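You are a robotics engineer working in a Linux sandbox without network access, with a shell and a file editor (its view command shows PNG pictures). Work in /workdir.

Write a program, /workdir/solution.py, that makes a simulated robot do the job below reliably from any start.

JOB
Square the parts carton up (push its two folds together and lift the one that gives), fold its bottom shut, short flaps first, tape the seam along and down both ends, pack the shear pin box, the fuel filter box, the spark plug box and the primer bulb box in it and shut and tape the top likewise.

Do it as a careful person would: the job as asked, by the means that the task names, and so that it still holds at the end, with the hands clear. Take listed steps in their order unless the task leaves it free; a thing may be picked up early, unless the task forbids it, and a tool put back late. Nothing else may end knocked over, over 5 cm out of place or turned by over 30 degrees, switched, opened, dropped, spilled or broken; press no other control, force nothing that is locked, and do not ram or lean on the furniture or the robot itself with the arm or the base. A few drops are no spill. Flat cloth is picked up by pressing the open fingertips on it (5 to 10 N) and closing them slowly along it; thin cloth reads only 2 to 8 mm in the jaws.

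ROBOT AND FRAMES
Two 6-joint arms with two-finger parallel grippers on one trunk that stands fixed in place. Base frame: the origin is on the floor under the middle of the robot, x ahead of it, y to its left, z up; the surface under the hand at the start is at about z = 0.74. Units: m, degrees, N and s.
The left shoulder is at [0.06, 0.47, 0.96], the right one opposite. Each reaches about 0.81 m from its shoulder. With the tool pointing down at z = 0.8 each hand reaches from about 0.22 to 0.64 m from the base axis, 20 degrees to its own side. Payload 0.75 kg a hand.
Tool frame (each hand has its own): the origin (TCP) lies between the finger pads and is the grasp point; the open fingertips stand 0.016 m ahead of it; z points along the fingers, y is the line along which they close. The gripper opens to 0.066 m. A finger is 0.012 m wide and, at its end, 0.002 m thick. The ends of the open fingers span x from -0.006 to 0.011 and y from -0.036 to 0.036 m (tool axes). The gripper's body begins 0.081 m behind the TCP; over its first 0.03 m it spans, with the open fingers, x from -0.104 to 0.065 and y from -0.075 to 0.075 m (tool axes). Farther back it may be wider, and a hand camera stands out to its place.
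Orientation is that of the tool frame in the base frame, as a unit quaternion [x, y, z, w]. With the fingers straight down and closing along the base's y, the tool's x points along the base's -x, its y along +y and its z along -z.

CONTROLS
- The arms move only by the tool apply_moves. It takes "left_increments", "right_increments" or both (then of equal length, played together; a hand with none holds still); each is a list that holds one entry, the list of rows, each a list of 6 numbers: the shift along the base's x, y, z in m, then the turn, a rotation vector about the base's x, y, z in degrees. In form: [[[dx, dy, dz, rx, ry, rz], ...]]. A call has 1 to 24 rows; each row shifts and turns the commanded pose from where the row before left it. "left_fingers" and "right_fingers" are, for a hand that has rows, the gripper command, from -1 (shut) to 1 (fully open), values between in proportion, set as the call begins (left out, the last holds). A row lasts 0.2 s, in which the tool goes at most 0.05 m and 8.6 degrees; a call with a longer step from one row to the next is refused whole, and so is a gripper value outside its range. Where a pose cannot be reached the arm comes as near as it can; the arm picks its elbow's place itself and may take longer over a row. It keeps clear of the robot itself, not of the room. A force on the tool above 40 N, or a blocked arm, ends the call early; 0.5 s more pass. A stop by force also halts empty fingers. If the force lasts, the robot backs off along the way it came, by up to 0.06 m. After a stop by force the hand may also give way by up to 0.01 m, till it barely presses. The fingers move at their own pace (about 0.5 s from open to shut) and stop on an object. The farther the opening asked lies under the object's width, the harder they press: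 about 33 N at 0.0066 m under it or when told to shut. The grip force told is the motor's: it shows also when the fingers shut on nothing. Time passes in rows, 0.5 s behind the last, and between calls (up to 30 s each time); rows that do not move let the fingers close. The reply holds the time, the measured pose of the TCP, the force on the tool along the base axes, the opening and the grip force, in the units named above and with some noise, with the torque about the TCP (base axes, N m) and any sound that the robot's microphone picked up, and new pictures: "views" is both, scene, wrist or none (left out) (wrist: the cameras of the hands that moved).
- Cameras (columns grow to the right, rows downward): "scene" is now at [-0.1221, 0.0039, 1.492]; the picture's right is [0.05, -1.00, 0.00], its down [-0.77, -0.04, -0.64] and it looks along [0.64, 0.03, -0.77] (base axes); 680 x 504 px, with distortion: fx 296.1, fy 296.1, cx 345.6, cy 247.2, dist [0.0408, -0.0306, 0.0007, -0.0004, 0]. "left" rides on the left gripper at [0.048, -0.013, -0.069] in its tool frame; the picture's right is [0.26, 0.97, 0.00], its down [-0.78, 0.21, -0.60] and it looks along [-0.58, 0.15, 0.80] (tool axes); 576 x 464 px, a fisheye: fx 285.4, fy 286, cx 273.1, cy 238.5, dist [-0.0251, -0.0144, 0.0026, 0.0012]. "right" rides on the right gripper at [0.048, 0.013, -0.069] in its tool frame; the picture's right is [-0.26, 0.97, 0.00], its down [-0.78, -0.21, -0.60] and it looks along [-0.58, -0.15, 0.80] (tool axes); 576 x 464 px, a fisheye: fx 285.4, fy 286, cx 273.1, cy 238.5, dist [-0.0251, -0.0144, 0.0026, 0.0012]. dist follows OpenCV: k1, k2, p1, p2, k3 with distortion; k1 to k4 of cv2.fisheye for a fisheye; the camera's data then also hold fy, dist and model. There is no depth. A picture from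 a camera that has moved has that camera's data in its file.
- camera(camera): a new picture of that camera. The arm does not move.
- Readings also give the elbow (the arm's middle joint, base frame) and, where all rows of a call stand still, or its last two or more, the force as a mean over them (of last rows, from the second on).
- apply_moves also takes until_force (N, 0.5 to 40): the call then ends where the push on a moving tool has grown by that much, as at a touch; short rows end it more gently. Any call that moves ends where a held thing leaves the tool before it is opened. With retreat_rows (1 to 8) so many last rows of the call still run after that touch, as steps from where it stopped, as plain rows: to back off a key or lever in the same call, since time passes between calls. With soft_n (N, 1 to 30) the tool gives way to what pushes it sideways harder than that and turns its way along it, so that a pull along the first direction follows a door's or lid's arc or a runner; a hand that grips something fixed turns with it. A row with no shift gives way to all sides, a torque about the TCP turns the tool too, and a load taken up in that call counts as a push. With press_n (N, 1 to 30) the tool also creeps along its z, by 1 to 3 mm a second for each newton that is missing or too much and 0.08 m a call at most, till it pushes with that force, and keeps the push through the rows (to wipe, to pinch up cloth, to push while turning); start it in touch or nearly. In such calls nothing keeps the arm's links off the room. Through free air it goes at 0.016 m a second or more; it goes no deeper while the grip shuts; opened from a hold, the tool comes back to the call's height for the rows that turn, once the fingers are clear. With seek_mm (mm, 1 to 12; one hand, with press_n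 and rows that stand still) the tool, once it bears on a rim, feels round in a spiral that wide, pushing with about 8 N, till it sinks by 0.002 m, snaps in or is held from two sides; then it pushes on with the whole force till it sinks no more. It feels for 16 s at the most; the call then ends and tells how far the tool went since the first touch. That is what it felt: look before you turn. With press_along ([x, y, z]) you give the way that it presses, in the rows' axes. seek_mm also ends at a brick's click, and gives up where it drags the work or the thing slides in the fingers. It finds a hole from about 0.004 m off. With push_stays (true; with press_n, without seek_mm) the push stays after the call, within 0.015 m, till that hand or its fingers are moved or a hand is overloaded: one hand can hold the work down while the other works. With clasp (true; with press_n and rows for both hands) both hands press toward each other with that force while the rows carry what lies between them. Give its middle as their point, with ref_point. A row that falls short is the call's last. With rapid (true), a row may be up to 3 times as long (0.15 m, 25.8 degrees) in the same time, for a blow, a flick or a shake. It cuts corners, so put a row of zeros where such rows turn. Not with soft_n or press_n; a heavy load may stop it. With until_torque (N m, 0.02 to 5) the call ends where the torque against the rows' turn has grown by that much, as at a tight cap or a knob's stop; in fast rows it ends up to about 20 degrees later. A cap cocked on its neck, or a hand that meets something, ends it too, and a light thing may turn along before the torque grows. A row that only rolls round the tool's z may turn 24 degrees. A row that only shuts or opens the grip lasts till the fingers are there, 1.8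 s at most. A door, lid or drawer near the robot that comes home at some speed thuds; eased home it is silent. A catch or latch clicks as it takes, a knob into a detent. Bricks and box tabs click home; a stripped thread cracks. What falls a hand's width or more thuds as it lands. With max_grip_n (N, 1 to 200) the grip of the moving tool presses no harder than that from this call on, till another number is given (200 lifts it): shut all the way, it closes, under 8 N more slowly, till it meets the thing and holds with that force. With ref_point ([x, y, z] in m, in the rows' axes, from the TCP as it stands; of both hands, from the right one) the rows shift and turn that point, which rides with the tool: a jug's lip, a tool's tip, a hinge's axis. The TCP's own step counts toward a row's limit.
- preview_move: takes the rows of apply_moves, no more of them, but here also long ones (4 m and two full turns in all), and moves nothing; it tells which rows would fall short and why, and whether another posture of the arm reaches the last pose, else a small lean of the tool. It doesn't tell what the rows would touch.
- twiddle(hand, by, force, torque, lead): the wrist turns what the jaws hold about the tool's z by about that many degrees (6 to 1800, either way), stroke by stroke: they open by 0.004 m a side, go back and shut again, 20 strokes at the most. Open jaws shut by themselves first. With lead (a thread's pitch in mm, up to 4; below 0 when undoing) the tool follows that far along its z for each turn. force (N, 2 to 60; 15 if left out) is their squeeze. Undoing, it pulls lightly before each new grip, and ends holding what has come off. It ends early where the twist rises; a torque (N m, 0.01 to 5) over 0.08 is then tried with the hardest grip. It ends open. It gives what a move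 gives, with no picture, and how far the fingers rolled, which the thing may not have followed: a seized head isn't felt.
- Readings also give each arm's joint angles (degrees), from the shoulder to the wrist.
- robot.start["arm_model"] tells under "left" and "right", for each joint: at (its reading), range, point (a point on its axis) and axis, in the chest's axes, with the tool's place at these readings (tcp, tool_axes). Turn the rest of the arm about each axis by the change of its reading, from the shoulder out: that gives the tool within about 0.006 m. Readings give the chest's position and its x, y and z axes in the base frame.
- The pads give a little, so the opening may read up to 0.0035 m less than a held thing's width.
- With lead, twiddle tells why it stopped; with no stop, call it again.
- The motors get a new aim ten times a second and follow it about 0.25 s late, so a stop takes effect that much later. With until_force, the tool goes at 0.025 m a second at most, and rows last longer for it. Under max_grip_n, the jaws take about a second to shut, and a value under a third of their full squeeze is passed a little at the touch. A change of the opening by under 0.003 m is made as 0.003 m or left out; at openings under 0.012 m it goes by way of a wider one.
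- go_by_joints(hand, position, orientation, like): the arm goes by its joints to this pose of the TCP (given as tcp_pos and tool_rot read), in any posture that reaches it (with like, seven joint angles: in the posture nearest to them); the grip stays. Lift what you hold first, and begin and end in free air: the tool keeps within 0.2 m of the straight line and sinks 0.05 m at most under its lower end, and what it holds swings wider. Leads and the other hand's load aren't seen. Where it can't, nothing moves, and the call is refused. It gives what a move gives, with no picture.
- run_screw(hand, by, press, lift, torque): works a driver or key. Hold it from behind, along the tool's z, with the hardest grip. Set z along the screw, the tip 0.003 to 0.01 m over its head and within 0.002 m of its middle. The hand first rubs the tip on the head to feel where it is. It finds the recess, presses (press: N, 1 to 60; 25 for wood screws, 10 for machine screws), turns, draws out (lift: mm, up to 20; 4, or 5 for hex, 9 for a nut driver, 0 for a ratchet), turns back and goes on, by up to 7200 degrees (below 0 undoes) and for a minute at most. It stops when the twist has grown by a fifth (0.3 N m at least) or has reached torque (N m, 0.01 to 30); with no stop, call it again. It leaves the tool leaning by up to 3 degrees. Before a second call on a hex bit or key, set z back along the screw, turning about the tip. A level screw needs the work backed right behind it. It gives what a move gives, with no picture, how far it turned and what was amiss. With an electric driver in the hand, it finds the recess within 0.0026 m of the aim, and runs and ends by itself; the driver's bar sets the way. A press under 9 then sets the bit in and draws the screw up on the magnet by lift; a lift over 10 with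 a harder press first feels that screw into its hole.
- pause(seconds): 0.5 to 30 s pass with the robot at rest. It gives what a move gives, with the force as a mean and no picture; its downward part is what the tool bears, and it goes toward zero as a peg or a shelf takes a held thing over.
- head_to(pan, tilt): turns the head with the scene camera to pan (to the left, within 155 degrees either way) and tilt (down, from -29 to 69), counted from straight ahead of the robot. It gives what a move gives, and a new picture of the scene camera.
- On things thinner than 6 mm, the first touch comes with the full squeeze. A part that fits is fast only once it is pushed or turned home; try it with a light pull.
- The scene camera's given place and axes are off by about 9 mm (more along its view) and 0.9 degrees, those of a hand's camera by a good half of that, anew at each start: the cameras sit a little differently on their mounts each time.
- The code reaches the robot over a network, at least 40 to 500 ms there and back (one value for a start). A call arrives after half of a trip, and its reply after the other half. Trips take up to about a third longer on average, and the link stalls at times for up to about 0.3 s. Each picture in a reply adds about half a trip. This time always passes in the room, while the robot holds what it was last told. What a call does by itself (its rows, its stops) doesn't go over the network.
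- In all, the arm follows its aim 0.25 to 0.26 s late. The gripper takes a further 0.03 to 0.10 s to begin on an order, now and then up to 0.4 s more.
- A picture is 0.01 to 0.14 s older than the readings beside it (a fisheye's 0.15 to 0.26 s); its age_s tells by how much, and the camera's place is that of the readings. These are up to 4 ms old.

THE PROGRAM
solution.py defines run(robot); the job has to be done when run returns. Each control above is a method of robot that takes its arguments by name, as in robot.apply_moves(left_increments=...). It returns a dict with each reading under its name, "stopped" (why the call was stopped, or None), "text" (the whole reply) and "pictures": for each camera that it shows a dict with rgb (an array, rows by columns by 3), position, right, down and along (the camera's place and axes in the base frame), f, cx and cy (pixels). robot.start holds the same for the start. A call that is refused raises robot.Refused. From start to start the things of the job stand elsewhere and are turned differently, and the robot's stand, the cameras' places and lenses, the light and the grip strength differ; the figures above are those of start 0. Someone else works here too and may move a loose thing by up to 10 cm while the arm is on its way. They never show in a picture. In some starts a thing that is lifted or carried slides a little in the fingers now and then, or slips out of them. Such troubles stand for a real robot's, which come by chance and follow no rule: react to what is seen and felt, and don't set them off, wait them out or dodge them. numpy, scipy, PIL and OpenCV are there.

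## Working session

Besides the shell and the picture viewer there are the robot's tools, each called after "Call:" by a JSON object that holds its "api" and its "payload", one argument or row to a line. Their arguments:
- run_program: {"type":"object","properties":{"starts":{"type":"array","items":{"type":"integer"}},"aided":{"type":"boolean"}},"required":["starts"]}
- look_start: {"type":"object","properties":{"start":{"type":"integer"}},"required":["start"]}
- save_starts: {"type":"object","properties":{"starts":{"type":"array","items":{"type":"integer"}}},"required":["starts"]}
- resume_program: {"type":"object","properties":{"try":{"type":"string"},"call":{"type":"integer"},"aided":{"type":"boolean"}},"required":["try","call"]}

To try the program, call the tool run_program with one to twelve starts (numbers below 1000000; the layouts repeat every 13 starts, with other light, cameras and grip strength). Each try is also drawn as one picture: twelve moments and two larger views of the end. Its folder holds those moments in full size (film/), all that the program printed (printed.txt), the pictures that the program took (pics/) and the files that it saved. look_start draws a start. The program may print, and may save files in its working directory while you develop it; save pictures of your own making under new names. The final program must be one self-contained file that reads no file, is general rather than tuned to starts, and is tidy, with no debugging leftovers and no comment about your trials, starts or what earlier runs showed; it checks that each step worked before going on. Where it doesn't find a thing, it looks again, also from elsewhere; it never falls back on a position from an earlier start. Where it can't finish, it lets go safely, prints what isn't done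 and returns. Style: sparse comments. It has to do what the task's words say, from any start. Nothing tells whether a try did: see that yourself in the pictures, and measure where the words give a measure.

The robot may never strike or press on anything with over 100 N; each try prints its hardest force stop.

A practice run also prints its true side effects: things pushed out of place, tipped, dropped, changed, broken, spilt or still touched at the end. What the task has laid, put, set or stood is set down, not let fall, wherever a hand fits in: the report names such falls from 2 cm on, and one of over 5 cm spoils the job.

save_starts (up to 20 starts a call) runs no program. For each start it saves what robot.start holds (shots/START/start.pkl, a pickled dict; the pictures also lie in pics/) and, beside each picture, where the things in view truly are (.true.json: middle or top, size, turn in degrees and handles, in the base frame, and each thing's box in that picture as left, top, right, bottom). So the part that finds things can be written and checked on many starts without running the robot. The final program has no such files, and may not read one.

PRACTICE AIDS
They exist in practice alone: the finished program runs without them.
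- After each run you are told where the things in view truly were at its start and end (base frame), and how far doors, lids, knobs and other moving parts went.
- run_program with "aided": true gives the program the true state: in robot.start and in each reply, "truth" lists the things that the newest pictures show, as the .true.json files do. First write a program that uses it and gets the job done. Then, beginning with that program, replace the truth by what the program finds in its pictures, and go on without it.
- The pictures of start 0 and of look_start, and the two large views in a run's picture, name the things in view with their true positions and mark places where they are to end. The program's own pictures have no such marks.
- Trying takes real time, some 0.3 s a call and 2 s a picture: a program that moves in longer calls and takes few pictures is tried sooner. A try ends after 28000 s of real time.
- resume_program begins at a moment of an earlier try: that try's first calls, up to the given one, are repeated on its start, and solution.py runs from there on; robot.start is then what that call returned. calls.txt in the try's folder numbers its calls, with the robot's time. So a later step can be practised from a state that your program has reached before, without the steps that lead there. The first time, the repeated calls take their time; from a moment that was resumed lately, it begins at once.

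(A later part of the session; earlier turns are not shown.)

View /workdir/tmp/all.png

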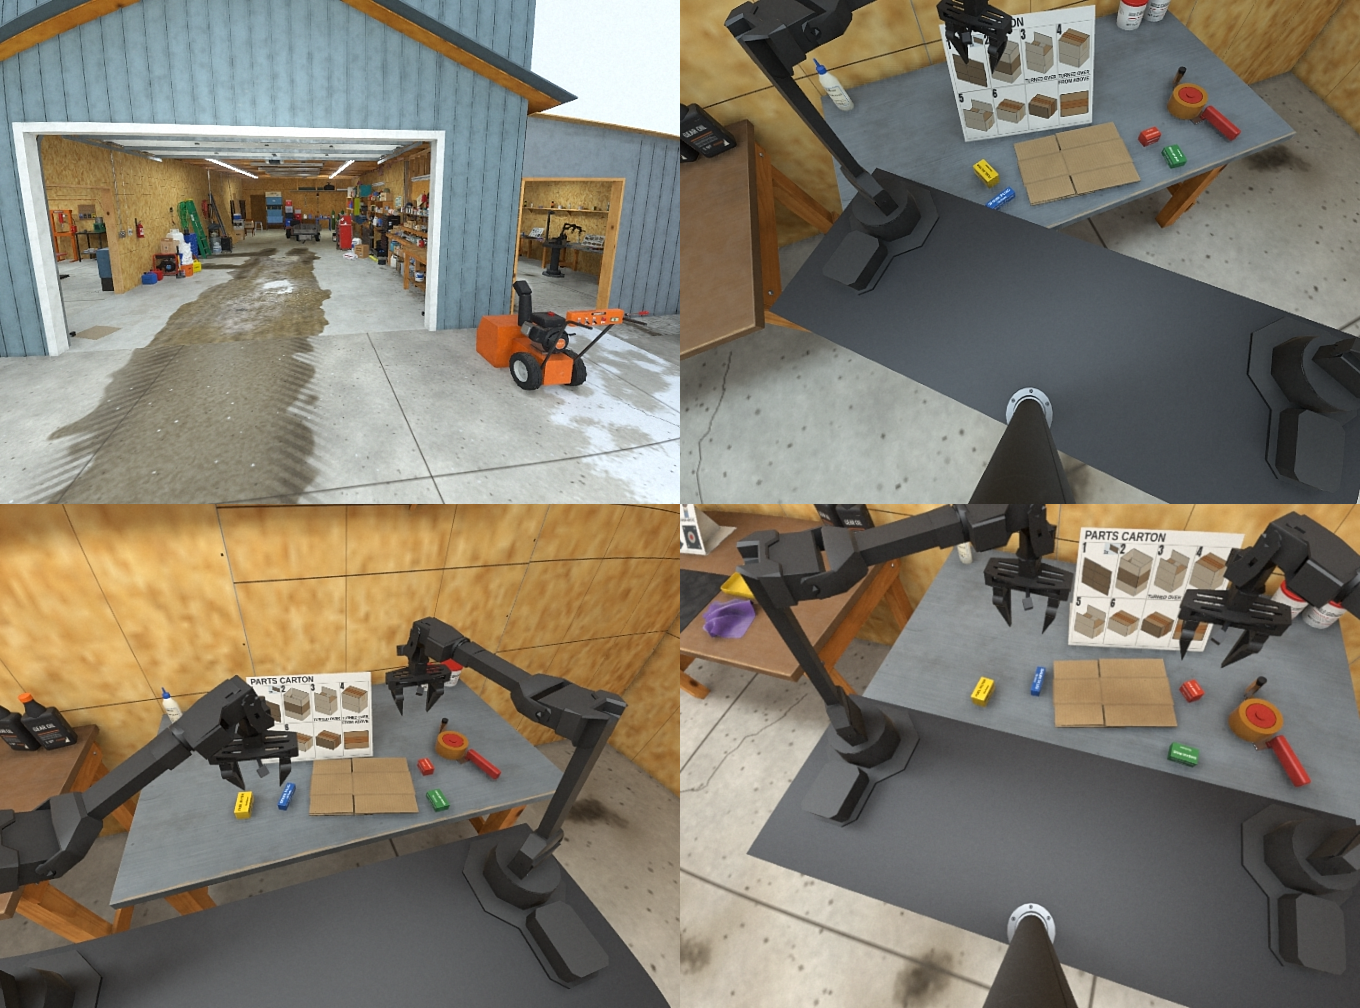

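```bash
cd /workdir; python3 -c "
import pickle,numpy as np
np.set_printoptions(precision=3,suppress=True)
for s in range(13):
    d=pickle.load(open(f'shots/{s}/start.pkl','rb'))
    p=d['pictures']['scene']
    print(s,p['position'],p['along'],p['f'],p['cx'],p['cy'],p['rgb'].shape,d.get('head pan, tilt'),d['left_tcp_pos'],d['right_tcp_pos'],d['chest position'], d['pictures']['left']['f'])
d=pickle.load(open(f'shots/3/start.pkl','rb'));print(d['text'])
"
cat shots/3/pics/000_scene.json; cat shots/3/pics/000_scene.true.json
python3 -c "
from PIL import Image
W=Image.new('RGB',(576*2,464*2))
for i,(s,c) in enumerate([(3,'left'),(3,'right'),(6,'left'),(6,'right')]): W.paste(Image.open(f'shots/{s}/pics/000_{c}.png'),(576*(i%2),464*(i//2)))
W.save('tmp/all.png')
"
```

```text
0 [-0.122  0.004  1.492] [ 0.64   0.03  -0.768] 296.1 345.6 247.2 (504, 680, 3) [2.7, 50.2] [0.327, 0.1376, 1.0327] [0.3358, -0.1121, 0.9963] [-0.0001, -0.0001, 0.9599] 285.4
1 [-0.129  0.019  1.485] [ 0.563  0.14  -0.815] 297.3 345.6 247.2 (504, 680, 3) [14.0, 54.5] [0.3284, 0.1335, 1.0541] [0.3266, -0.1368, 1.0195] [-0.0001, -0.0002, 0.96] 285.4
2 [-0.119 -0.024  1.501] [ 0.691 -0.19  -0.698] 295.7 345.6 247.2 (504, 680, 3) [-15.3, 44.2] [0.2885, 0.0304, 1.0684] [0.4411, -0.366, 1.0654] [-0.0, 0.0002, 0.9601] 285.4
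3 [ 0.433 -8.941  1.956] [-0.587  0.794 -0.158] 302.0 345.6 247.2 (504, 680, 3) None [0.4154, 0.2459, 0.9894] [0.2886, -0.0305, 1.0697] [0.0, 0.0, 0.96] 285.4
4 [-0.129 -0.021  1.487] [ 0.572 -0.157 -0.805] 330.6 345.6 247.2 (504, 680, 3) [-15.4, 53.6] [0.3334, 0.1194, 1.0023] [0.4538, -0.2573, 0.9715] [-0.0001, -0.0, 0.9601] 285.4
5 [-0.118 -0.025  1.503] [ 0.705 -0.195 -0.682] 296.7 345.6 247.2 (504, 680, 3) [-15.5, 43.0] [0.3428, 0.0895, 0.9945] [0.4109, -0.343, 0.9778] [0.0002, 0.0001, 0.9601] 285.4
6 [-0.148  0.025  1.471] [ 0.37   0.155 -0.916] 294.5 345.6 247.2 (504, 680, 3) [22.8, 66.3] [0.4126, 0.3685, 1.0382] [0.3875, -0.6204, 0.9329] [0.0001, -0.0001, 0.96] 285.4
7 [-0.127 -0.018  1.488] [ 0.593 -0.129 -0.795] 309.3 345.6 247.2 (504, 680, 3) [-12.3, 52.6] [0.3815, 0.1708, 0.9699] [0.2704, -0.1051, 1.0659] [-0.0002, 0.0, 0.9599] 285.4
8 [-0.126  0.014  1.489] [ 0.601  0.106 -0.792] 302.0 345.6 247.2 (504, 680, 3) [10.0, 52.4] [0.3692, 0.1971, 0.9715] [0.2822, -0.0677, 1.0668] [0.0, -0.0, 0.9599] 285.4
9 [-0.133 -0.019  1.482] [ 0.526 -0.131 -0.84 ] 298.9 345.6 247.2 (504, 680, 3) [-14.0, 57.2] [0.2645, 0.1191, 1.0769] [0.3323, -0.1222, 1.039] [-0.0001, -0.0, 0.9599] 285.4
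10 [-0.144  0.018  1.472] [ 0.405  0.117 -0.907] 300.7 345.6 247.2 (504, 680, 3) [16.1, 65.1] [0.3194, 0.1536, 1.0483] [0.3088, -0.1736, 1.0587] [0.0, 0.0001, 0.9599] 285.4
11 [-0.124  0.008  1.49 ] [ 0.622  0.062 -0.781] 329.1 345.6 247.2 (504, 680, 3) [5.7, 51.3] [0.3262, 0.1377, 1.0295] [0.3781, -0.1794, 0.9879] [0.0, 0.0001, 0.96] 285.4
12 [-0.139  0.008  1.474] [ 0.444  0.052 -0.895] 342.6 345.6 247.2 (504, 680, 3) [6.7, 63.5] [0.2737, 0.0976, 1.0642] [0.3129, -0.165, 1.06] [0.0, 0.0001, 0.96] 285.4
t: 0.0
left_tcp_pos: [0.4154, 0.2459, 0.9894]
left_tool_rot: [0.001, 1.0, 0.004, -0.005]
left_force: [-0.7, -0.3, -0.2]
left_wrist_torque: [0.0, 0.01, -0.01]
left_gripper_width: 0.066
left_gripper_force: 0.1
left_joint angles: [32.2, 13.2, 0.0, 86.2, 0.0, 81.3, 32.1]
left_elbow: [0.167, 0.402, 1.2379]
right_tcp_pos: [0.2886, -0.0305, 1.0697]
right_tool_rot: [0.0, 1.0, -0.006, -0.002]
right_force: [-0.6, -1.3, -1.3]
right_wrist_torque: [0.0, 0.01, 0.0]
right_gripper_width: 0.066
right_gripper_force: 0.0
right_joint angles: [62.5, 32.6, 0.0, 40.2, 0.0, 108.0, 62.4]
right_elbow: [0.1581, -0.2821, 1.181]
chest position: [0.0, 0.0, 0.96]
chest axes: [[1.0, -0.0002, 0.0], [0.0002, 1.0, 0.0], [0.0, 0.0, 1.0]]
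{"position": [0.4332, -8.9411, 1.9556], "right": [0.8042, 0.5943, 0.0], "down": [0.0937, -0.1267, -0.9875], "along": [-0.5869, 0.7942, -0.1576], "f": 302.0, "cx": 345.6, "cy": 247.2, "fy": 302.0, "dist": [0.0408, -0.0306, 0.0007, -0.0004, 0], "model": "radial", "age_s": 0.064}{"time_s": 0.0, "things": [{"name": "shear pin box", "centre": [0.591, -0.161, 0.752], "size": [0.066, 0.044, 0.024], "yaw": -71.0, "tilt": 0, "foot_top_z": [0.74, 0.764]}, {"name": "parts carton inside", "top": [0.491, 0.099, 0.813], "size": [0.188, 0.128], "yaw": 75.0}, {"name": "fuel filter box", "centre": [0.273, 0.28, 0.758], "size": [0.075, 0.04, 0.036], "yaw": -36.0, "tilt": 0, "foot_top_z": [0.74, 0.776]}, {"name": "spark plug box", "centre": [0.247, 0.132, 0.753], "size": [0.09, 0.026, 0.026], "yaw": -24.0, "tilt": 0, "foot_top_z": [0.74, 0.766]}, {"name": "primer bulb box", "centre": [0.655, 0.09, 0.756], "size": [0.052, 0.036, 0.032], "yaw": 6.0, "tilt": 0, "foot_top_z": [0.74, 0.772]}, {"name": "parts carton back top flap", "centre": [0.405, 0.267, 0.751], "handles": [[0.379, 0.274, 0.751]], "moves": "turns", "axis": [-0.26, -0.97, 0.0], "pivot": [0.439, 0.258, 0.751], "now": 0.0, "shut_open": [90.0, 0.0]}, {"name": "parts carton back wall", "centre": [0.486, 0.245, 0.751], "moves": "turns", "axis": [0.97, -0.26, 0.0], "pivot": [0.512, 0.342, 0.749], "now": 178.0, "shut_open": [90.0, 0.0]}, {"name": "parts carton front top flap", "centre": [0.369, 0.132, 0.742], "handles": [[0.343, 0.139, 0.742]], "moves": "turns", "axis": [0.26, 0.97, 0.0], "pivot": [0.403, 0.122, 0.742], "now": 0.0, "shut_open": [90.0, 0.0]}, {"name": "parts carton back bottom flap", "centre": [0.567, 0.224, 0.751], "handles": [[0.602, 0.248, 0.751]], "moves": "turns", "axis": [0.26, 0.97, 0.0], "pivot": [0.533, 0.233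, 0.751], "now": 0.0, "shut_open": [90.0, 0.0]}, {"name": "parts carton left top flap", "centre": [0.365, 0.101, 0.748], "handles": [[0.339, 0.108, 0.748]], "moves": "turns", "axis": [-0.26, -0.97, -0.03], "pivot": [0.399, 0.092, 0.748], "now": 0.0, "shut_open": [90.0, 0.0]}, {"name": "parts carton left wall", "centre": [0.442, 0.081, 0.748], "moves": "turns", "axis": [0.97, -0.26, 0.0], "pivot": [0.46, 0.149, 0.749], "now": 2.0, "shut_open": [90.0, 0.0]}, {"name": "parts carton left bottom flap", "centre": [0.519, 0.06, 0.748], "handles": [[0.551, 0.075, 0.749]], "moves": "turns", "axis": [0.26, 0.97, 0.03], "pivot": [0.485, 0.069, 0.748], "now": 0.0, "shut_open": [90.0, 0.0]}, {"name": "leaflet", "centre": [0.7, 0.438, 0.873], "size": [0.42, 0.193, 0.265], "yaw": -31.0, "tilt": 0, "foot_top_z": [0.74, 1.005], "box": [581, 234, 605, 247]}]}
```

View /workdir/tmp/all.png

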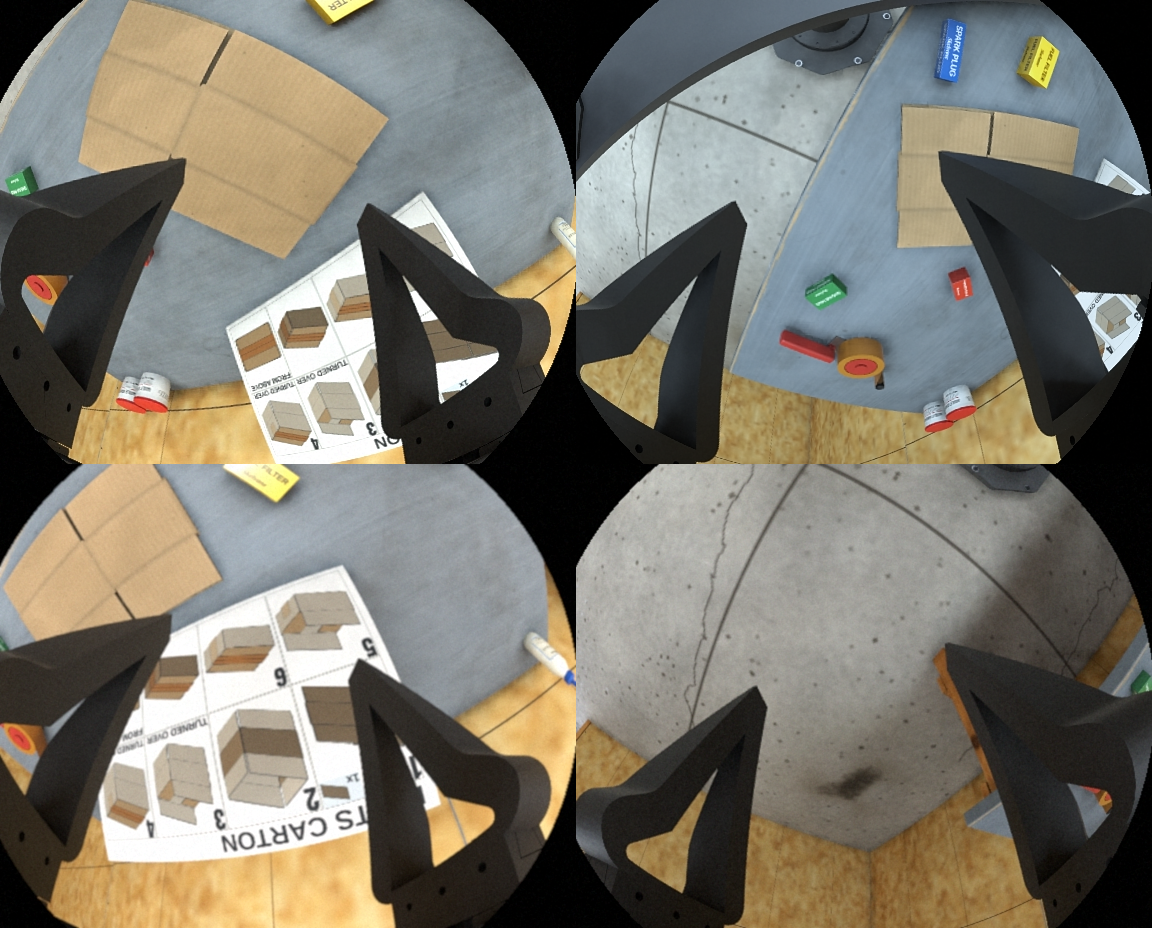

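Call:
{"api": "save_starts", "payload": {
  "starts": [16,29,13,19,15,42]
}}

```text
shots/16: start.pkl, pics/000_scene.true.json, pics/000_right.true.json, pics/000_left.true.json
shots/29: start.pkl, pics/000_scene.true.json, pics/000_right.true.json, pics/000_left.true.json
shots/13: start.pkl, pics/000_scene.true.json, pics/000_right.true.json, pics/000_left.true.json
shots/19: start.pkl, pics/000_scene.true.json, pics/000_right.true.json, pics/000_left.true.json
shots/15: start.pkl, pics/000_scene.true.json, pics/000_right.true.json, pics/000_left.true.json
shots/42: start.pkl, pics/000_scene.true.json, pics/000_right.true.json, pics/000_left.true.json
```

```bash
cd /workdir; python3 -c "
import pickle,numpy as np,json
np.set_printoptions(precision=3,suppress=True)
for s in [0,13,2,15,3,16,29,42,6,19]:
    d=pickle.load(open(f'shots/{s}/start.pkl','rb'))
    p=d['pictures']['scene']
    print(s,p['position'],p['along'],p['f'],d.get('head pan, tilt'),d['left_tcp_pos'],d['right_tcp_pos'])
    T={}
    for c in ('scene','left','right'):
        for t in json.load(open(f'shots/{s}/pics/000_{c}.true.json'))['things']: T[t['name']]=t
    for n in ('parts carton inside','red tape gun','shear pin box','leaflet'):
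        t=T.get(n)
        if t: print('    ',n,t.get('centre',t.get('top')),t['yaw'])
print()
for s in range(13):
    T={}
    for c in ('scene','left','right'):
        for t in json.load(open(f'shots/{s}/pics/000_{c}.true.json'))['things']: T[t['name']]=t
    print(s,[(n,T[n]['centre'],T[n]['yaw']) for n in ('red tape gun','leaflet') if n in T], [n for n in T if 'carton' not in n and 'box' not in n])
"

```

```text
0 [-0.122  0.004  1.492] [ 0.64   0.03  -0.768] 296.1 [2.7, 50.2] [0.327, 0.1376, 1.0327] [0.3358, -0.1121, 0.9963]
     parts carton inside [0.304, 0.028, 0.813] -89.0
     red tape gun [0.445, -0.406, 0.769] 10.0
     shear pin box [0.334, -0.263, 0.752] -90.0
13 [-0.127 -0.007  1.486] [ 0.577 -0.052 -0.815] 354.6 [-5.2, 54.6] [0.323, 0.1467, 1.0221] [0.3802, -0.1747, 0.9935]
     parts carton inside [0.304, 0.028, 0.813] -89.0
     red tape gun [0.445, -0.406, 0.769] 10.0
     shear pin box [0.334, -0.263, 0.752] -90.0
2 [-0.119 -0.024  1.501] [ 0.691 -0.19  -0.698] 295.7 [-15.3, 44.2] [0.2885, 0.0304, 1.0684] [0.4411, -0.366, 1.0654]
     parts carton inside [0.462, -0.174, 0.813] -104.0
     red tape gun [0.527, -0.642, 0.769] 14.0
     shear pin box [0.355, -0.462, 0.752] -180.0
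     leaflet [0.735, -0.143, 0.873] -100.0
15 [-0.116 -0.005  1.501] [ 0.714 -0.04  -0.699] 332.0 [-3.2, 44.3] [0.3519, 0.0384, 0.9845] [0.37, -0.3245, 1.0699]
     parts carton inside [0.462, -0.174, 0.813] -104.0
     shear pin box [0.355, -0.462, 0.752] -180.0
     leaflet [0.735, -0.143, 0.873] -100.0
3 [ 0.433 -8.941  1.956] [-0.587  0.794 -0.158] 302.0 None [0.4154, 0.2459, 0.9894] [0.2886, -0.0305, 1.0697]
     parts carton inside [0.491, 0.099, 0.813] 75.0
     shear pin box [0.591, -0.161, 0.752] -71.0
     leaflet [0.7, 0.438, 0.873] -31.0
16 [ -0.369 -10.001   2.302] [ 0.084  0.987 -0.137] 677.1 None [0.3878, 0.2985, 1.0162] [0.3507, -0.0482, 0.9768]
     parts carton inside [0.491, 0.099, 0.813] 75.0
     shear pin box [0.591, -0.161, 0.752] -71.0
     leaflet [0.7, 0.438, 0.873] -31.0
29 [-0.307 -9.584  2.016] [ 0.077  0.99  -0.114] 677.1 None [0.3294, 0.2582, 1.035] [0.2884, -0.0333, 1.0602]
     parts carton inside [0.491, 0.099, 0.813] 75.0
     shear pin box [0.591, -0.161, 0.752] -71.0
42 [-0.13   0.025  1.487] [ 0.564  0.182 -0.805] 337.1 [17.9, 53.6] [0.3489, 0.2751, 1.0235] [0.289, -0.0285, 1.0615]
     parts carton inside [0.491, 0.099, 0.813] 75.0
     shear pin box [0.591, -0.161, 0.752] -71.0
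     leaflet [0.7, 0.438, 0.873] -31.0
6 [-0.148  0.025  1.471] [ 0.37   0.155 -0.916] 294.5 [22.8, 66.3] [0.4126, 0.3685, 1.0382] [0.3875, -0.6204, 0.9329]
     parts carton inside [0.393, 0.155, 0.813] -54.0
     shear pin box [0.59, -0.153, 0.752] 38.0
     leaflet [0.611, 0.35, 0.873] -58.0
19 [ 0.798 -8.5    1.934] [-0.618  0.769 -0.163] 302.2 None [0.3364, 0.3603, 1.0586] [0.3898, -0.6215, 1.024]
     parts carton inside [0.393, 0.155, 0.813] -54.0
     shear pin box [0.59, -0.153, 0.752] 38.0
     leaflet [0.611, 0.35, 0.873] -58.0

0 [('red tape gun', [0.445, -0.406, 0.769], 10.0)] ['red tape gun']
1 [] []
2 [('red tape gun', [0.527, -0.642, 0.769], 14.0), ('leaflet', [0.735, -0.143, 0.873], -100.0)] ['red tape gun', 'leaflet']
3 [('leaflet', [0.7, 0.438, 0.873], -31.0)] ['leaflet']
4 [('red tape gun', [0.537, -0.469, 0.769], 11.0), ('leaflet', [0.753, 0.004, 0.873], -106.0)] ['red tape gun', 'leaflet']
5 [('red tape gun', [0.456, -0.523, 0.769], 17.0)] ['red tape gun']
6 [('leaflet', [0.611, 0.35, 0.873], -58.0)] ['leaflet']
7 [('leaflet', [0.766, 0.135, 0.873], -105.0)] ['leaflet']
8 [] []
9 [('red tape gun', [0.494, -0.417, 0.769], 2.0), ('leaflet', [0.644, 0.036, 0.873], -103.0)] ['leaflet', 'red tape gun']
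10 [('red tape gun', [0.395, -0.469, 0.769], 27.0)] ['red tape gun']
11 [('red tape gun', [0.425, -0.384, 0.769], 7.0)] ['red tape gun']
12 [('red tape gun', [0.494, -0.441, 0.769], 10.0)] ['red tape gun']
```

```bash
cd /workdir; cat > solution.py <<'EOF'
import os, time, json
import numpy as np
from scipy.spatial.transform import Rotation as Ro

def run(robot):
    print(os.getcwd(), os.listdir('.'))
    st = robot.start
    print([k for k in st])
    cur = {h: (np.array(st[h+'_tcp_pos']), Ro.from_quat(st[h+'_tool_rot'])) for h in ('left','right')}
    def go(h, p, R, views='none'):
        p0, R0 = cur[h]
        d = np.array(p)-p0; rv = np.degrees((R*R0.inv()).as_rotvec())
        n = int(max(1, np.ceil(np.linalg.norm(d)/0.03), np.ceil(np.linalg.norm(rv)/6)))
        row = list(d/n)+list(rv/n)
        t=time.time()
        while n>0:
            k=min(n,24); n-=k
            r = robot.apply_moves(**{h+'_increments':[[row]*k]}, views=views if n==0 else 'none')
        cur[h]=(np.array(p),R)
        print('cmd',p,R.as_quat().round(3),'real',time.time()-t); print(r['text'])
        return r
    D = Ro.from_quat([0,1,0,0])
    tilt = lambda a: Ro.from_euler('y',a,degrees=True)
    r=go('left',[0.25,0.35,1.05],D)
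    r=go('right',[0.42,-0.40,0.90],tilt(20)*D,'both')
    print(json.dumps(r.get('truth')))
    r=go('right',[0.48,-0.40,0.85],tilt(25)*D,'wrist')
    r=go('right',[0.36,-0.40,0.85],tilt(25)*D,'wrist')
    r=go('right',[0.45,-0.33,0.85],Ro.from_euler('z',-70,degrees=True)*D,'wrist')
    r=go('right',[0.42,-0.40,1.0],D)
    r=go('right',[0.45,-0.05,0.98],tilt(-35)*D,'both')
EOF
```

```text
(no output)
```

Call:
{"api": "run_program", "payload": {
  "starts": [0],
  "aided": true
}}

```text
start 0: the program ran to its end; ended at 18 s after 7 calls; force stops 0; side effects: none; picture: runs/004_start0/film.png
truly, at the start (base frame, m): shear pin box middle [0.334, -0.263, 0.752], turned -90.0 degrees; parts carton inside top [0.304, 0.028, 0.813], turned -89.0 degrees; fuel filter box middle [0.548, 0.179, 0.758], turned 134.0 degrees; spark plug box middle [0.325, 0.206, 0.753], turned 172.0 degrees; primer bulb box middle [0.612, -0.16, 0.756], turned -104.0 degrees; parts carton back wall middle [0.348, -0.111, 0.751], turned to 178.0 degrees (shut 90.0, open 0.0); parts carton back bottom flap middle [0.264, -0.112, 0.751], turned to 0.0 degrees (shut 90.0, open 0.0); parts carton back top flap middle [0.431, -0.11, 0.751], turned to 0.0 degrees (shut 90.0, open 0.0); parts carton left wall middle [0.346, 0.059, 0.748], turned to 2.0 degrees (shut 90.0, open 0.0); parts carton left bottom flap middle [0.266, 0.058, 0.748], turned to 0.0 degrees (shut 90.0, open 0.0); parts carton front bottom flap middle [0.262, 0.028, 0.742], turned to 0.0 degrees (shut 90.0, open 0.0); parts carton front top flap middle [0.43, 0.03, 0.742], turned to 0.0 degrees (shut 90.0, open 0.0); parts carton left top flap middle [0.426, 0.06, 0.748], turned to 0.0 degrees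 (shut 90.0, open 0.0); red tape gun middle [0.445, -0.406, 0.769], turned 10.0 degrees
truly, at the end (base frame, m): shear pin box middle [0.334, -0.263, 0.752], turned -90.0 degrees; parts carton inside top [0.304, 0.028, 0.813], turned -89.0 degrees; fuel filter box middle [0.548, 0.179, 0.758], turned 134.0 degrees; spark plug box middle [0.325, 0.206, 0.753], turned 172.0 degrees; primer bulb box middle [0.612, -0.16, 0.756], turned -104.0 degrees; parts carton back top flap middle [0.431, -0.11, 0.751], turned to 0.0 degrees (shut 90.0, open 0.0); parts carton front top flap middle [0.43, 0.03, 0.742], turned to 0.0 degrees (shut 90.0, open 0.0); parts carton back wall middle [0.348, -0.111, 0.751], turned to 178.0 degrees (shut 90.0, open 0.0); parts carton left top flap middle [0.426, 0.06, 0.748], turned to 0.0 degrees (shut 90.0, open 0.0); parts carton left wall middle [0.346, 0.059, 0.748], turned to 2.0 degrees (shut 90.0, open 0.0); parts carton back bottom flap middle [0.264, -0.112, 0.751], turned to 0.0 degrees (shut 90.0, open 0.0); parts carton front bottom flap middle [0.262, 0.028, 0.742], turned to 0.0 degrees (shut 90.0, open 0.0); parts carton left bottom flap middle [0.266, 0.058, 0.748], turned to 0.0 degrees (shut 90.0, open 0.0); leaflet middle [0.812, -0.019, 0.873], turned -96.0 degrees; red tape gun middle [0.445, -0.406, 0.769], turned 10.0 degrees
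truly, parts that move: parts carton back wall turns from 90 (shut) to 0 (open) degrees: 178 at the start, 178 to 178 on the way, 178 at the end; parts carton back bottom flap turns from 90 (shut) to 0 (open) degrees: 0 at the start, 0 to 0 on the way, 0 at the end; parts carton back top flap turns from 90 (shut) to 0 (open) degrees: 0 at the start, 0 to 0 on the way, 0 at the end; parts carton left wall turns from 90 (shut) to 0 (open) degrees: 2 at the start, 2 to 2 on the way, 2 at the end; parts carton left bottom flap turns from 90 (shut) to 0 (open) degrees: 0 at the start, 0 to 0 on the way, 0 at the end; parts carton front bottom flap turns from 90 (shut) to 0 (open) degrees: 0 at the start, 0 to 0 on the way, 0 at the end; parts carton front top flap turns from 90 (shut) to 0 (open) degrees: 0 at the start, 0 to 0 on the way, 0 at the end; parts carton left top flap turns from 90 (shut) to 0 (open) degrees: 0 at the start, 0 to 0 on the way, 0 at the end
03, 0.001]
left_force: [3.5, -2.7, 0.4]
left_wrist_torque: [-0.03, -0.16, 0.04]
left_gripper_width: 0.066
left_gripper_force: 0.1
left_joint angles: [32.3, -25.6, 0.0, 116.3, 0.3, 89.0, 32.3]
left_elbow: [-0.0038, 0.51, 1.2561]
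right_tcp_pos: [0.4451, -0.3339, 0.8531]
right_tool_rot: [0.572, 0.82, -0.003, 0.002]
right_force: [-6.1, -3.1, 1.4]
right_wrist_torque: [-0.06, 0.27, -0.05]
right_gripper_width: 0.066
right_gripper_force: 0.1
right_joint angles: [19.6, 20.4, 0.0, 103.6, -0.5, 56.1, 89.7]
right_elbow: [0.2111, -0.416, 1.221]
right joints allow a turn about the tool's z of: [80.0, -260.0]
chest position: [-0.0001, -0.0001, 0.9599]
chest axes: [[1.0, 0.0, 0.0], [0.0, 1.0, 0.0], [0.0, 0.0, 1.0]]
head pan, tilt: [2.7, 50.2]
cmd [0.42, -0.4, 1.0] [0. 1. 0. 0.] real 1.7223479747772217
t: 14.4
left_tcp_pos: [0.2494, 0.3492, 1.0527]
left_tool_rot: [-0.001, 1.0, -0.003, 0.001]
left_force: [3.3, -1.2, -0.4]
left_wrist_torque: [-0.03, -0.13, 0.03]
left_gripper_width: 0.066
left_gripper_force: 0.1
left_joint angles: [32.2, -25.6, 0.0, 116.3, 0.3, 89.0, 32.3]
left_elbow: [-0.004, 0.511, 1.2561]
right_tcp_pos: [0.4201, -0.3983, 0.9909]
right_tool_rot: [0.002, 1.0, 0.003, -0.014]
right_force: [1.1, 0.4, -5.7]
right_wrist_torque: [0.04, -0.28, 0.0]
right_gripper_width: 0.066
right_gripper_force: 0.1
right_joint angles: [10.9, 3.9, 0.0, 98.6, 0.6, 79.1, 10.9]
right_elbow: [0.1379, -0.455, 1.2551]
right joints allow a turn about the tool's z of: [160.0, -180.0]
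chest position: [-0.0001, -0.0001, 0.9599]
chest axes: [[1.0, 0.0, 0.0], [0.0, 1.0, 0.0], [0.0, 0.0, 1.0]]
head pan, tilt: [2.7, 50.2]
cmd [0.45, -0.05, 0.98] [0.    0.954 0.    0.301] real 2.557587146759033
t: 17.4
left_tcp_pos: [0.2492, 0.3493, 1.0528]
left_tool_rot: [-0.001, 1.0, -0.003, 0.001]
left_force: [2.7, -2.4, 0.5]
left_wrist_torque: [0.0, -0.08, 0.0]
left_gripper_width: 0.066
left_gripper_force: 0.0
left_joint angles: [32.2, -25.7, 0.0, 116.4, 0.3, 89.1, 32.3]
left_elbow: [-0.0049, 0.5111, 1.256]
right_tcp_pos: [0.4492, -0.0522, 0.98]
right_tool_rot: [-0.004, 0.954, 0.002, 0.299]
right_force: [-5.8, -9.2, -1.6]
right_wrist_torque: [0.16, -0.06, 0.07]
right_gripper_width: 0.066
right_gripper_force: 0.1
right_joint angles: [56.5, 30.3, 0.0, 68.3, -31.7, 64.0, 65.8]
right_elbow: [0.1721, -0.3011, 1.1891]
right joints allow a turn about the tool's z of: [110.0, -240.0]
chest position: [-0.0001, -0.0001, 0.9599]
chest axes: [[1.0, 0.0, 0.0], [0.0, 1.0, 0.0], [0.0, 0.0, 1.0]]
head pan, tilt: [2.7, 50.2]
```

```bash
cd /workdir; ls -R runs/004_start0; head -c 1500 runs/004_start0/printed.txt; cat runs/004_start0/calls.txt | cut -c1-200
```

```text
runs/004_start0:
calls.txt
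film
film.png
pics
printed.txt
solution.py

runs/004_start0/film:
00_0s.png
01_0s.png
02_5s.png
03_5s.png
04_5s.png
05_11s.png
06_11s.png
07_17s.png
08_17s.png
09_17s.png
10_18s.png
11_18s.png

runs/004_start0/pics:
000_left.json
000_left.png
000_right.json
000_right.png
000_scene.json
000_scene.png
002_right.json
002_right.png
002_scene.json
002_scene.png
003_right.json
003_right.png
004_right.json
004_right.png
005_right.json
005_right.png
008_right.json
008_right.png
008_scene.json
008_scene.png
/workdir/runs/004_start0 ['.link', 'solution.py', 'printed.txt', 'pics']
['stopped', 'text', 't', 'left_tcp_pos', 'left_tool_rot', 'left_force', 'left_wrist_torque', 'left_gripper_width', 'left_gripper_force', 'left_joint angles', 'left_elbow', 'right_tcp_pos', 'right_tool_rot', 'right_force', 'right_wrist_torque', 'right_gripper_width', 'right_gripper_force', 'right_joint angles', 'right_elbow', 'chest position', 'chest axes', 'head pan, tilt', 'truth', 'pictures', 'arm_model']
cmd [0.25, 0.35, 1.05] [0. 1. 0. 0.] real 1.233147144317627
t: 2.2
left_tcp_pos: [0.2516, 0.3473, 1.0538]
left_tool_rot: [0.0, 1.0, -0.005, 0.003]
left_force: [4.9, -4.0, 3.5]
left_wrist_torque: [-0.1, -0.3, 0.01]
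left_gripper_width: 0.066
left_gripper_force: 0.0
left_joint angles: [32.4, -25.3, 0.0, 115.9, 0.3, 88.9, 32.4]
left_elbow: [-0.003, 0.5101, 1.2571]
right_tcp_pos: [0.3357, -0.1121, 0.9961]
right_tool_rot: [-0.001, 1.0, -0.005, -0.002]
right_force: [2.1, 2.9, 1.4]
right_wrist_torque: [-0.14, 0.19, 0.04]
right_gripper_width: 0.066
right_gripper_force: 0.1
right_joint angles: [52.4, 19.3, 0.0, 76.0, -0.1, 85.4, 52.3]
right_elbow: [0.1551, -0.3469, 1.223]
left joints allow a turn about the tool's z of: [200.0, -140.0]
chest position: [-0.0001, -0.0001, 0.9599]
chest axes: [[1.0, 0.0, 0.0], [0.0, 1.0, 0.0], [0.0, 0.0, 1.0]]
head pan, tilt: [2.7, 50.2]
cmd [0.42, -0.4, 0.9] [ 0.     0.985  0.    -0.174] real 2.5787312984466553
t: 5.1
left_tcp_pos: [0.2506, 0.3482, 1.0531]
left_tool_rot: [0.0, 1.01 2.2 s apply_moves
2 5.1 s apply_moves
3 6.5 s apply_moves
4 8.0 s apply_moves
5 11.3 s apply_moves
6 14.4 s apply_moves
7 17.4 s apply_moves
```

View /workdir/runs/004_start0/film.png

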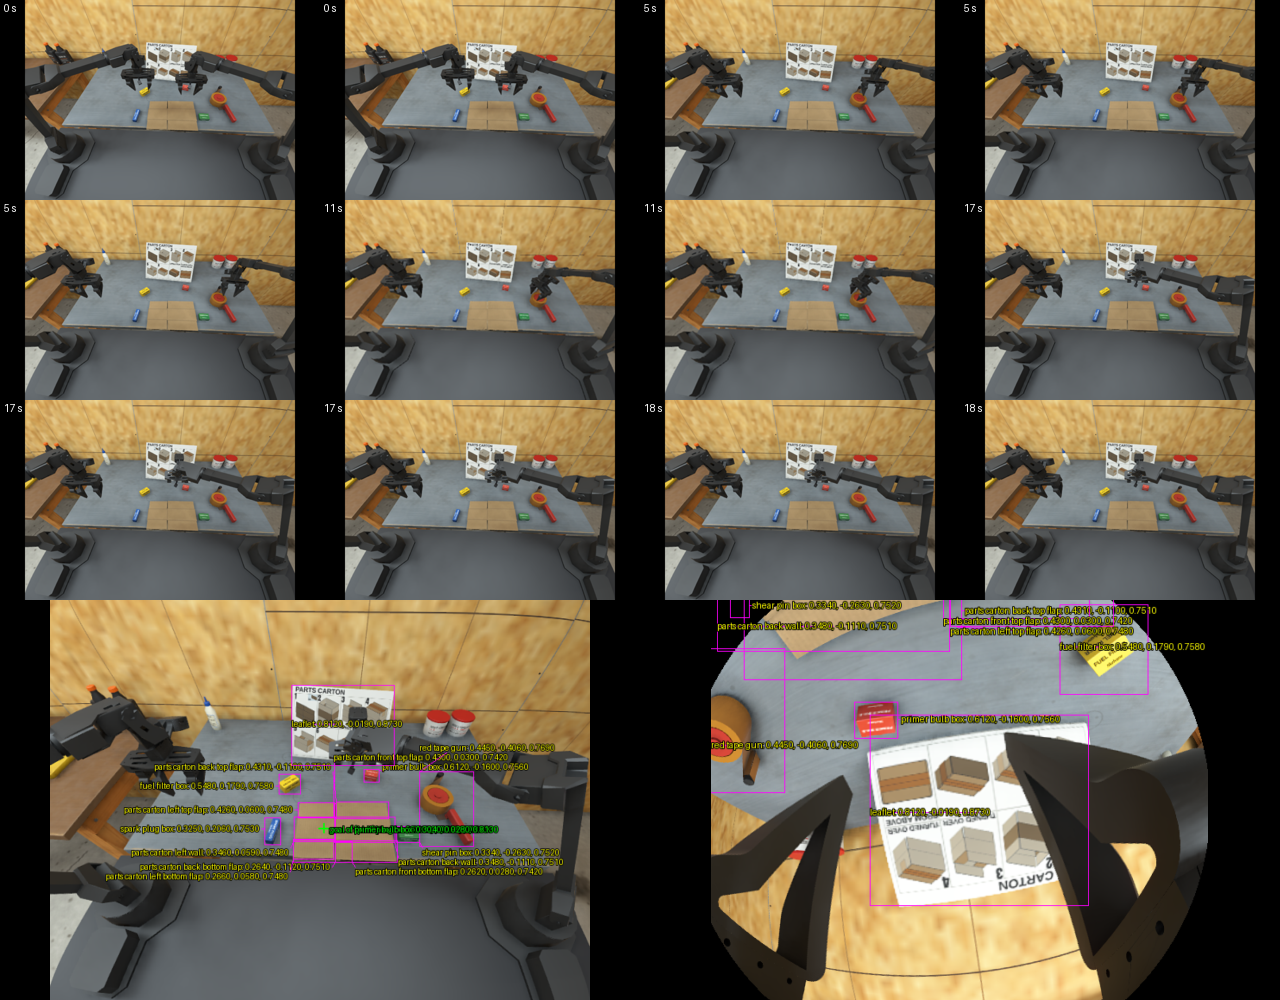

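```bash
cd /workdir; cat > mos.py <<'EOF'
import sys
from PIL import Image, ImageDraw
# usage: mos.py ncols scale file[:l,t,r,b] ...
nc=int(sys.argv[1]); sc=float(sys.argv[2]); ims=[]
for a in sys.argv[3:]:
    f,*c=a.split(':'); m=Image.open(f).convert('RGB')
    if c: m=m.crop(tuple(map(int,c[0].split(','))))
    m=m.resize((int(m.width*sc),int(m.height*sc)),Image.LANCZOS)
    ImageDraw.Draw(m).text((2,2),f.split('/')[-1][:-4],fill=(255,255,0))
    ims.append(m)
w=max(m.width for m in ims);h=max(m.height for m in ims)
W=Image.new('RGB',(w*nc,h*((len(ims)+nc-1)//nc)))
for i,m in enumerate(ims): W.paste(m,(w*(i%nc),h*(i//nc)))
W.save('/workdir/tmp/m.png'); print(W.size)
EOF
cd runs/004_start0/pics; python3 ../../../mos.py 2 1.3 002_right.png 003_right.png 004_right.png 005_right.png
```

```text
(1496, 1206)
```

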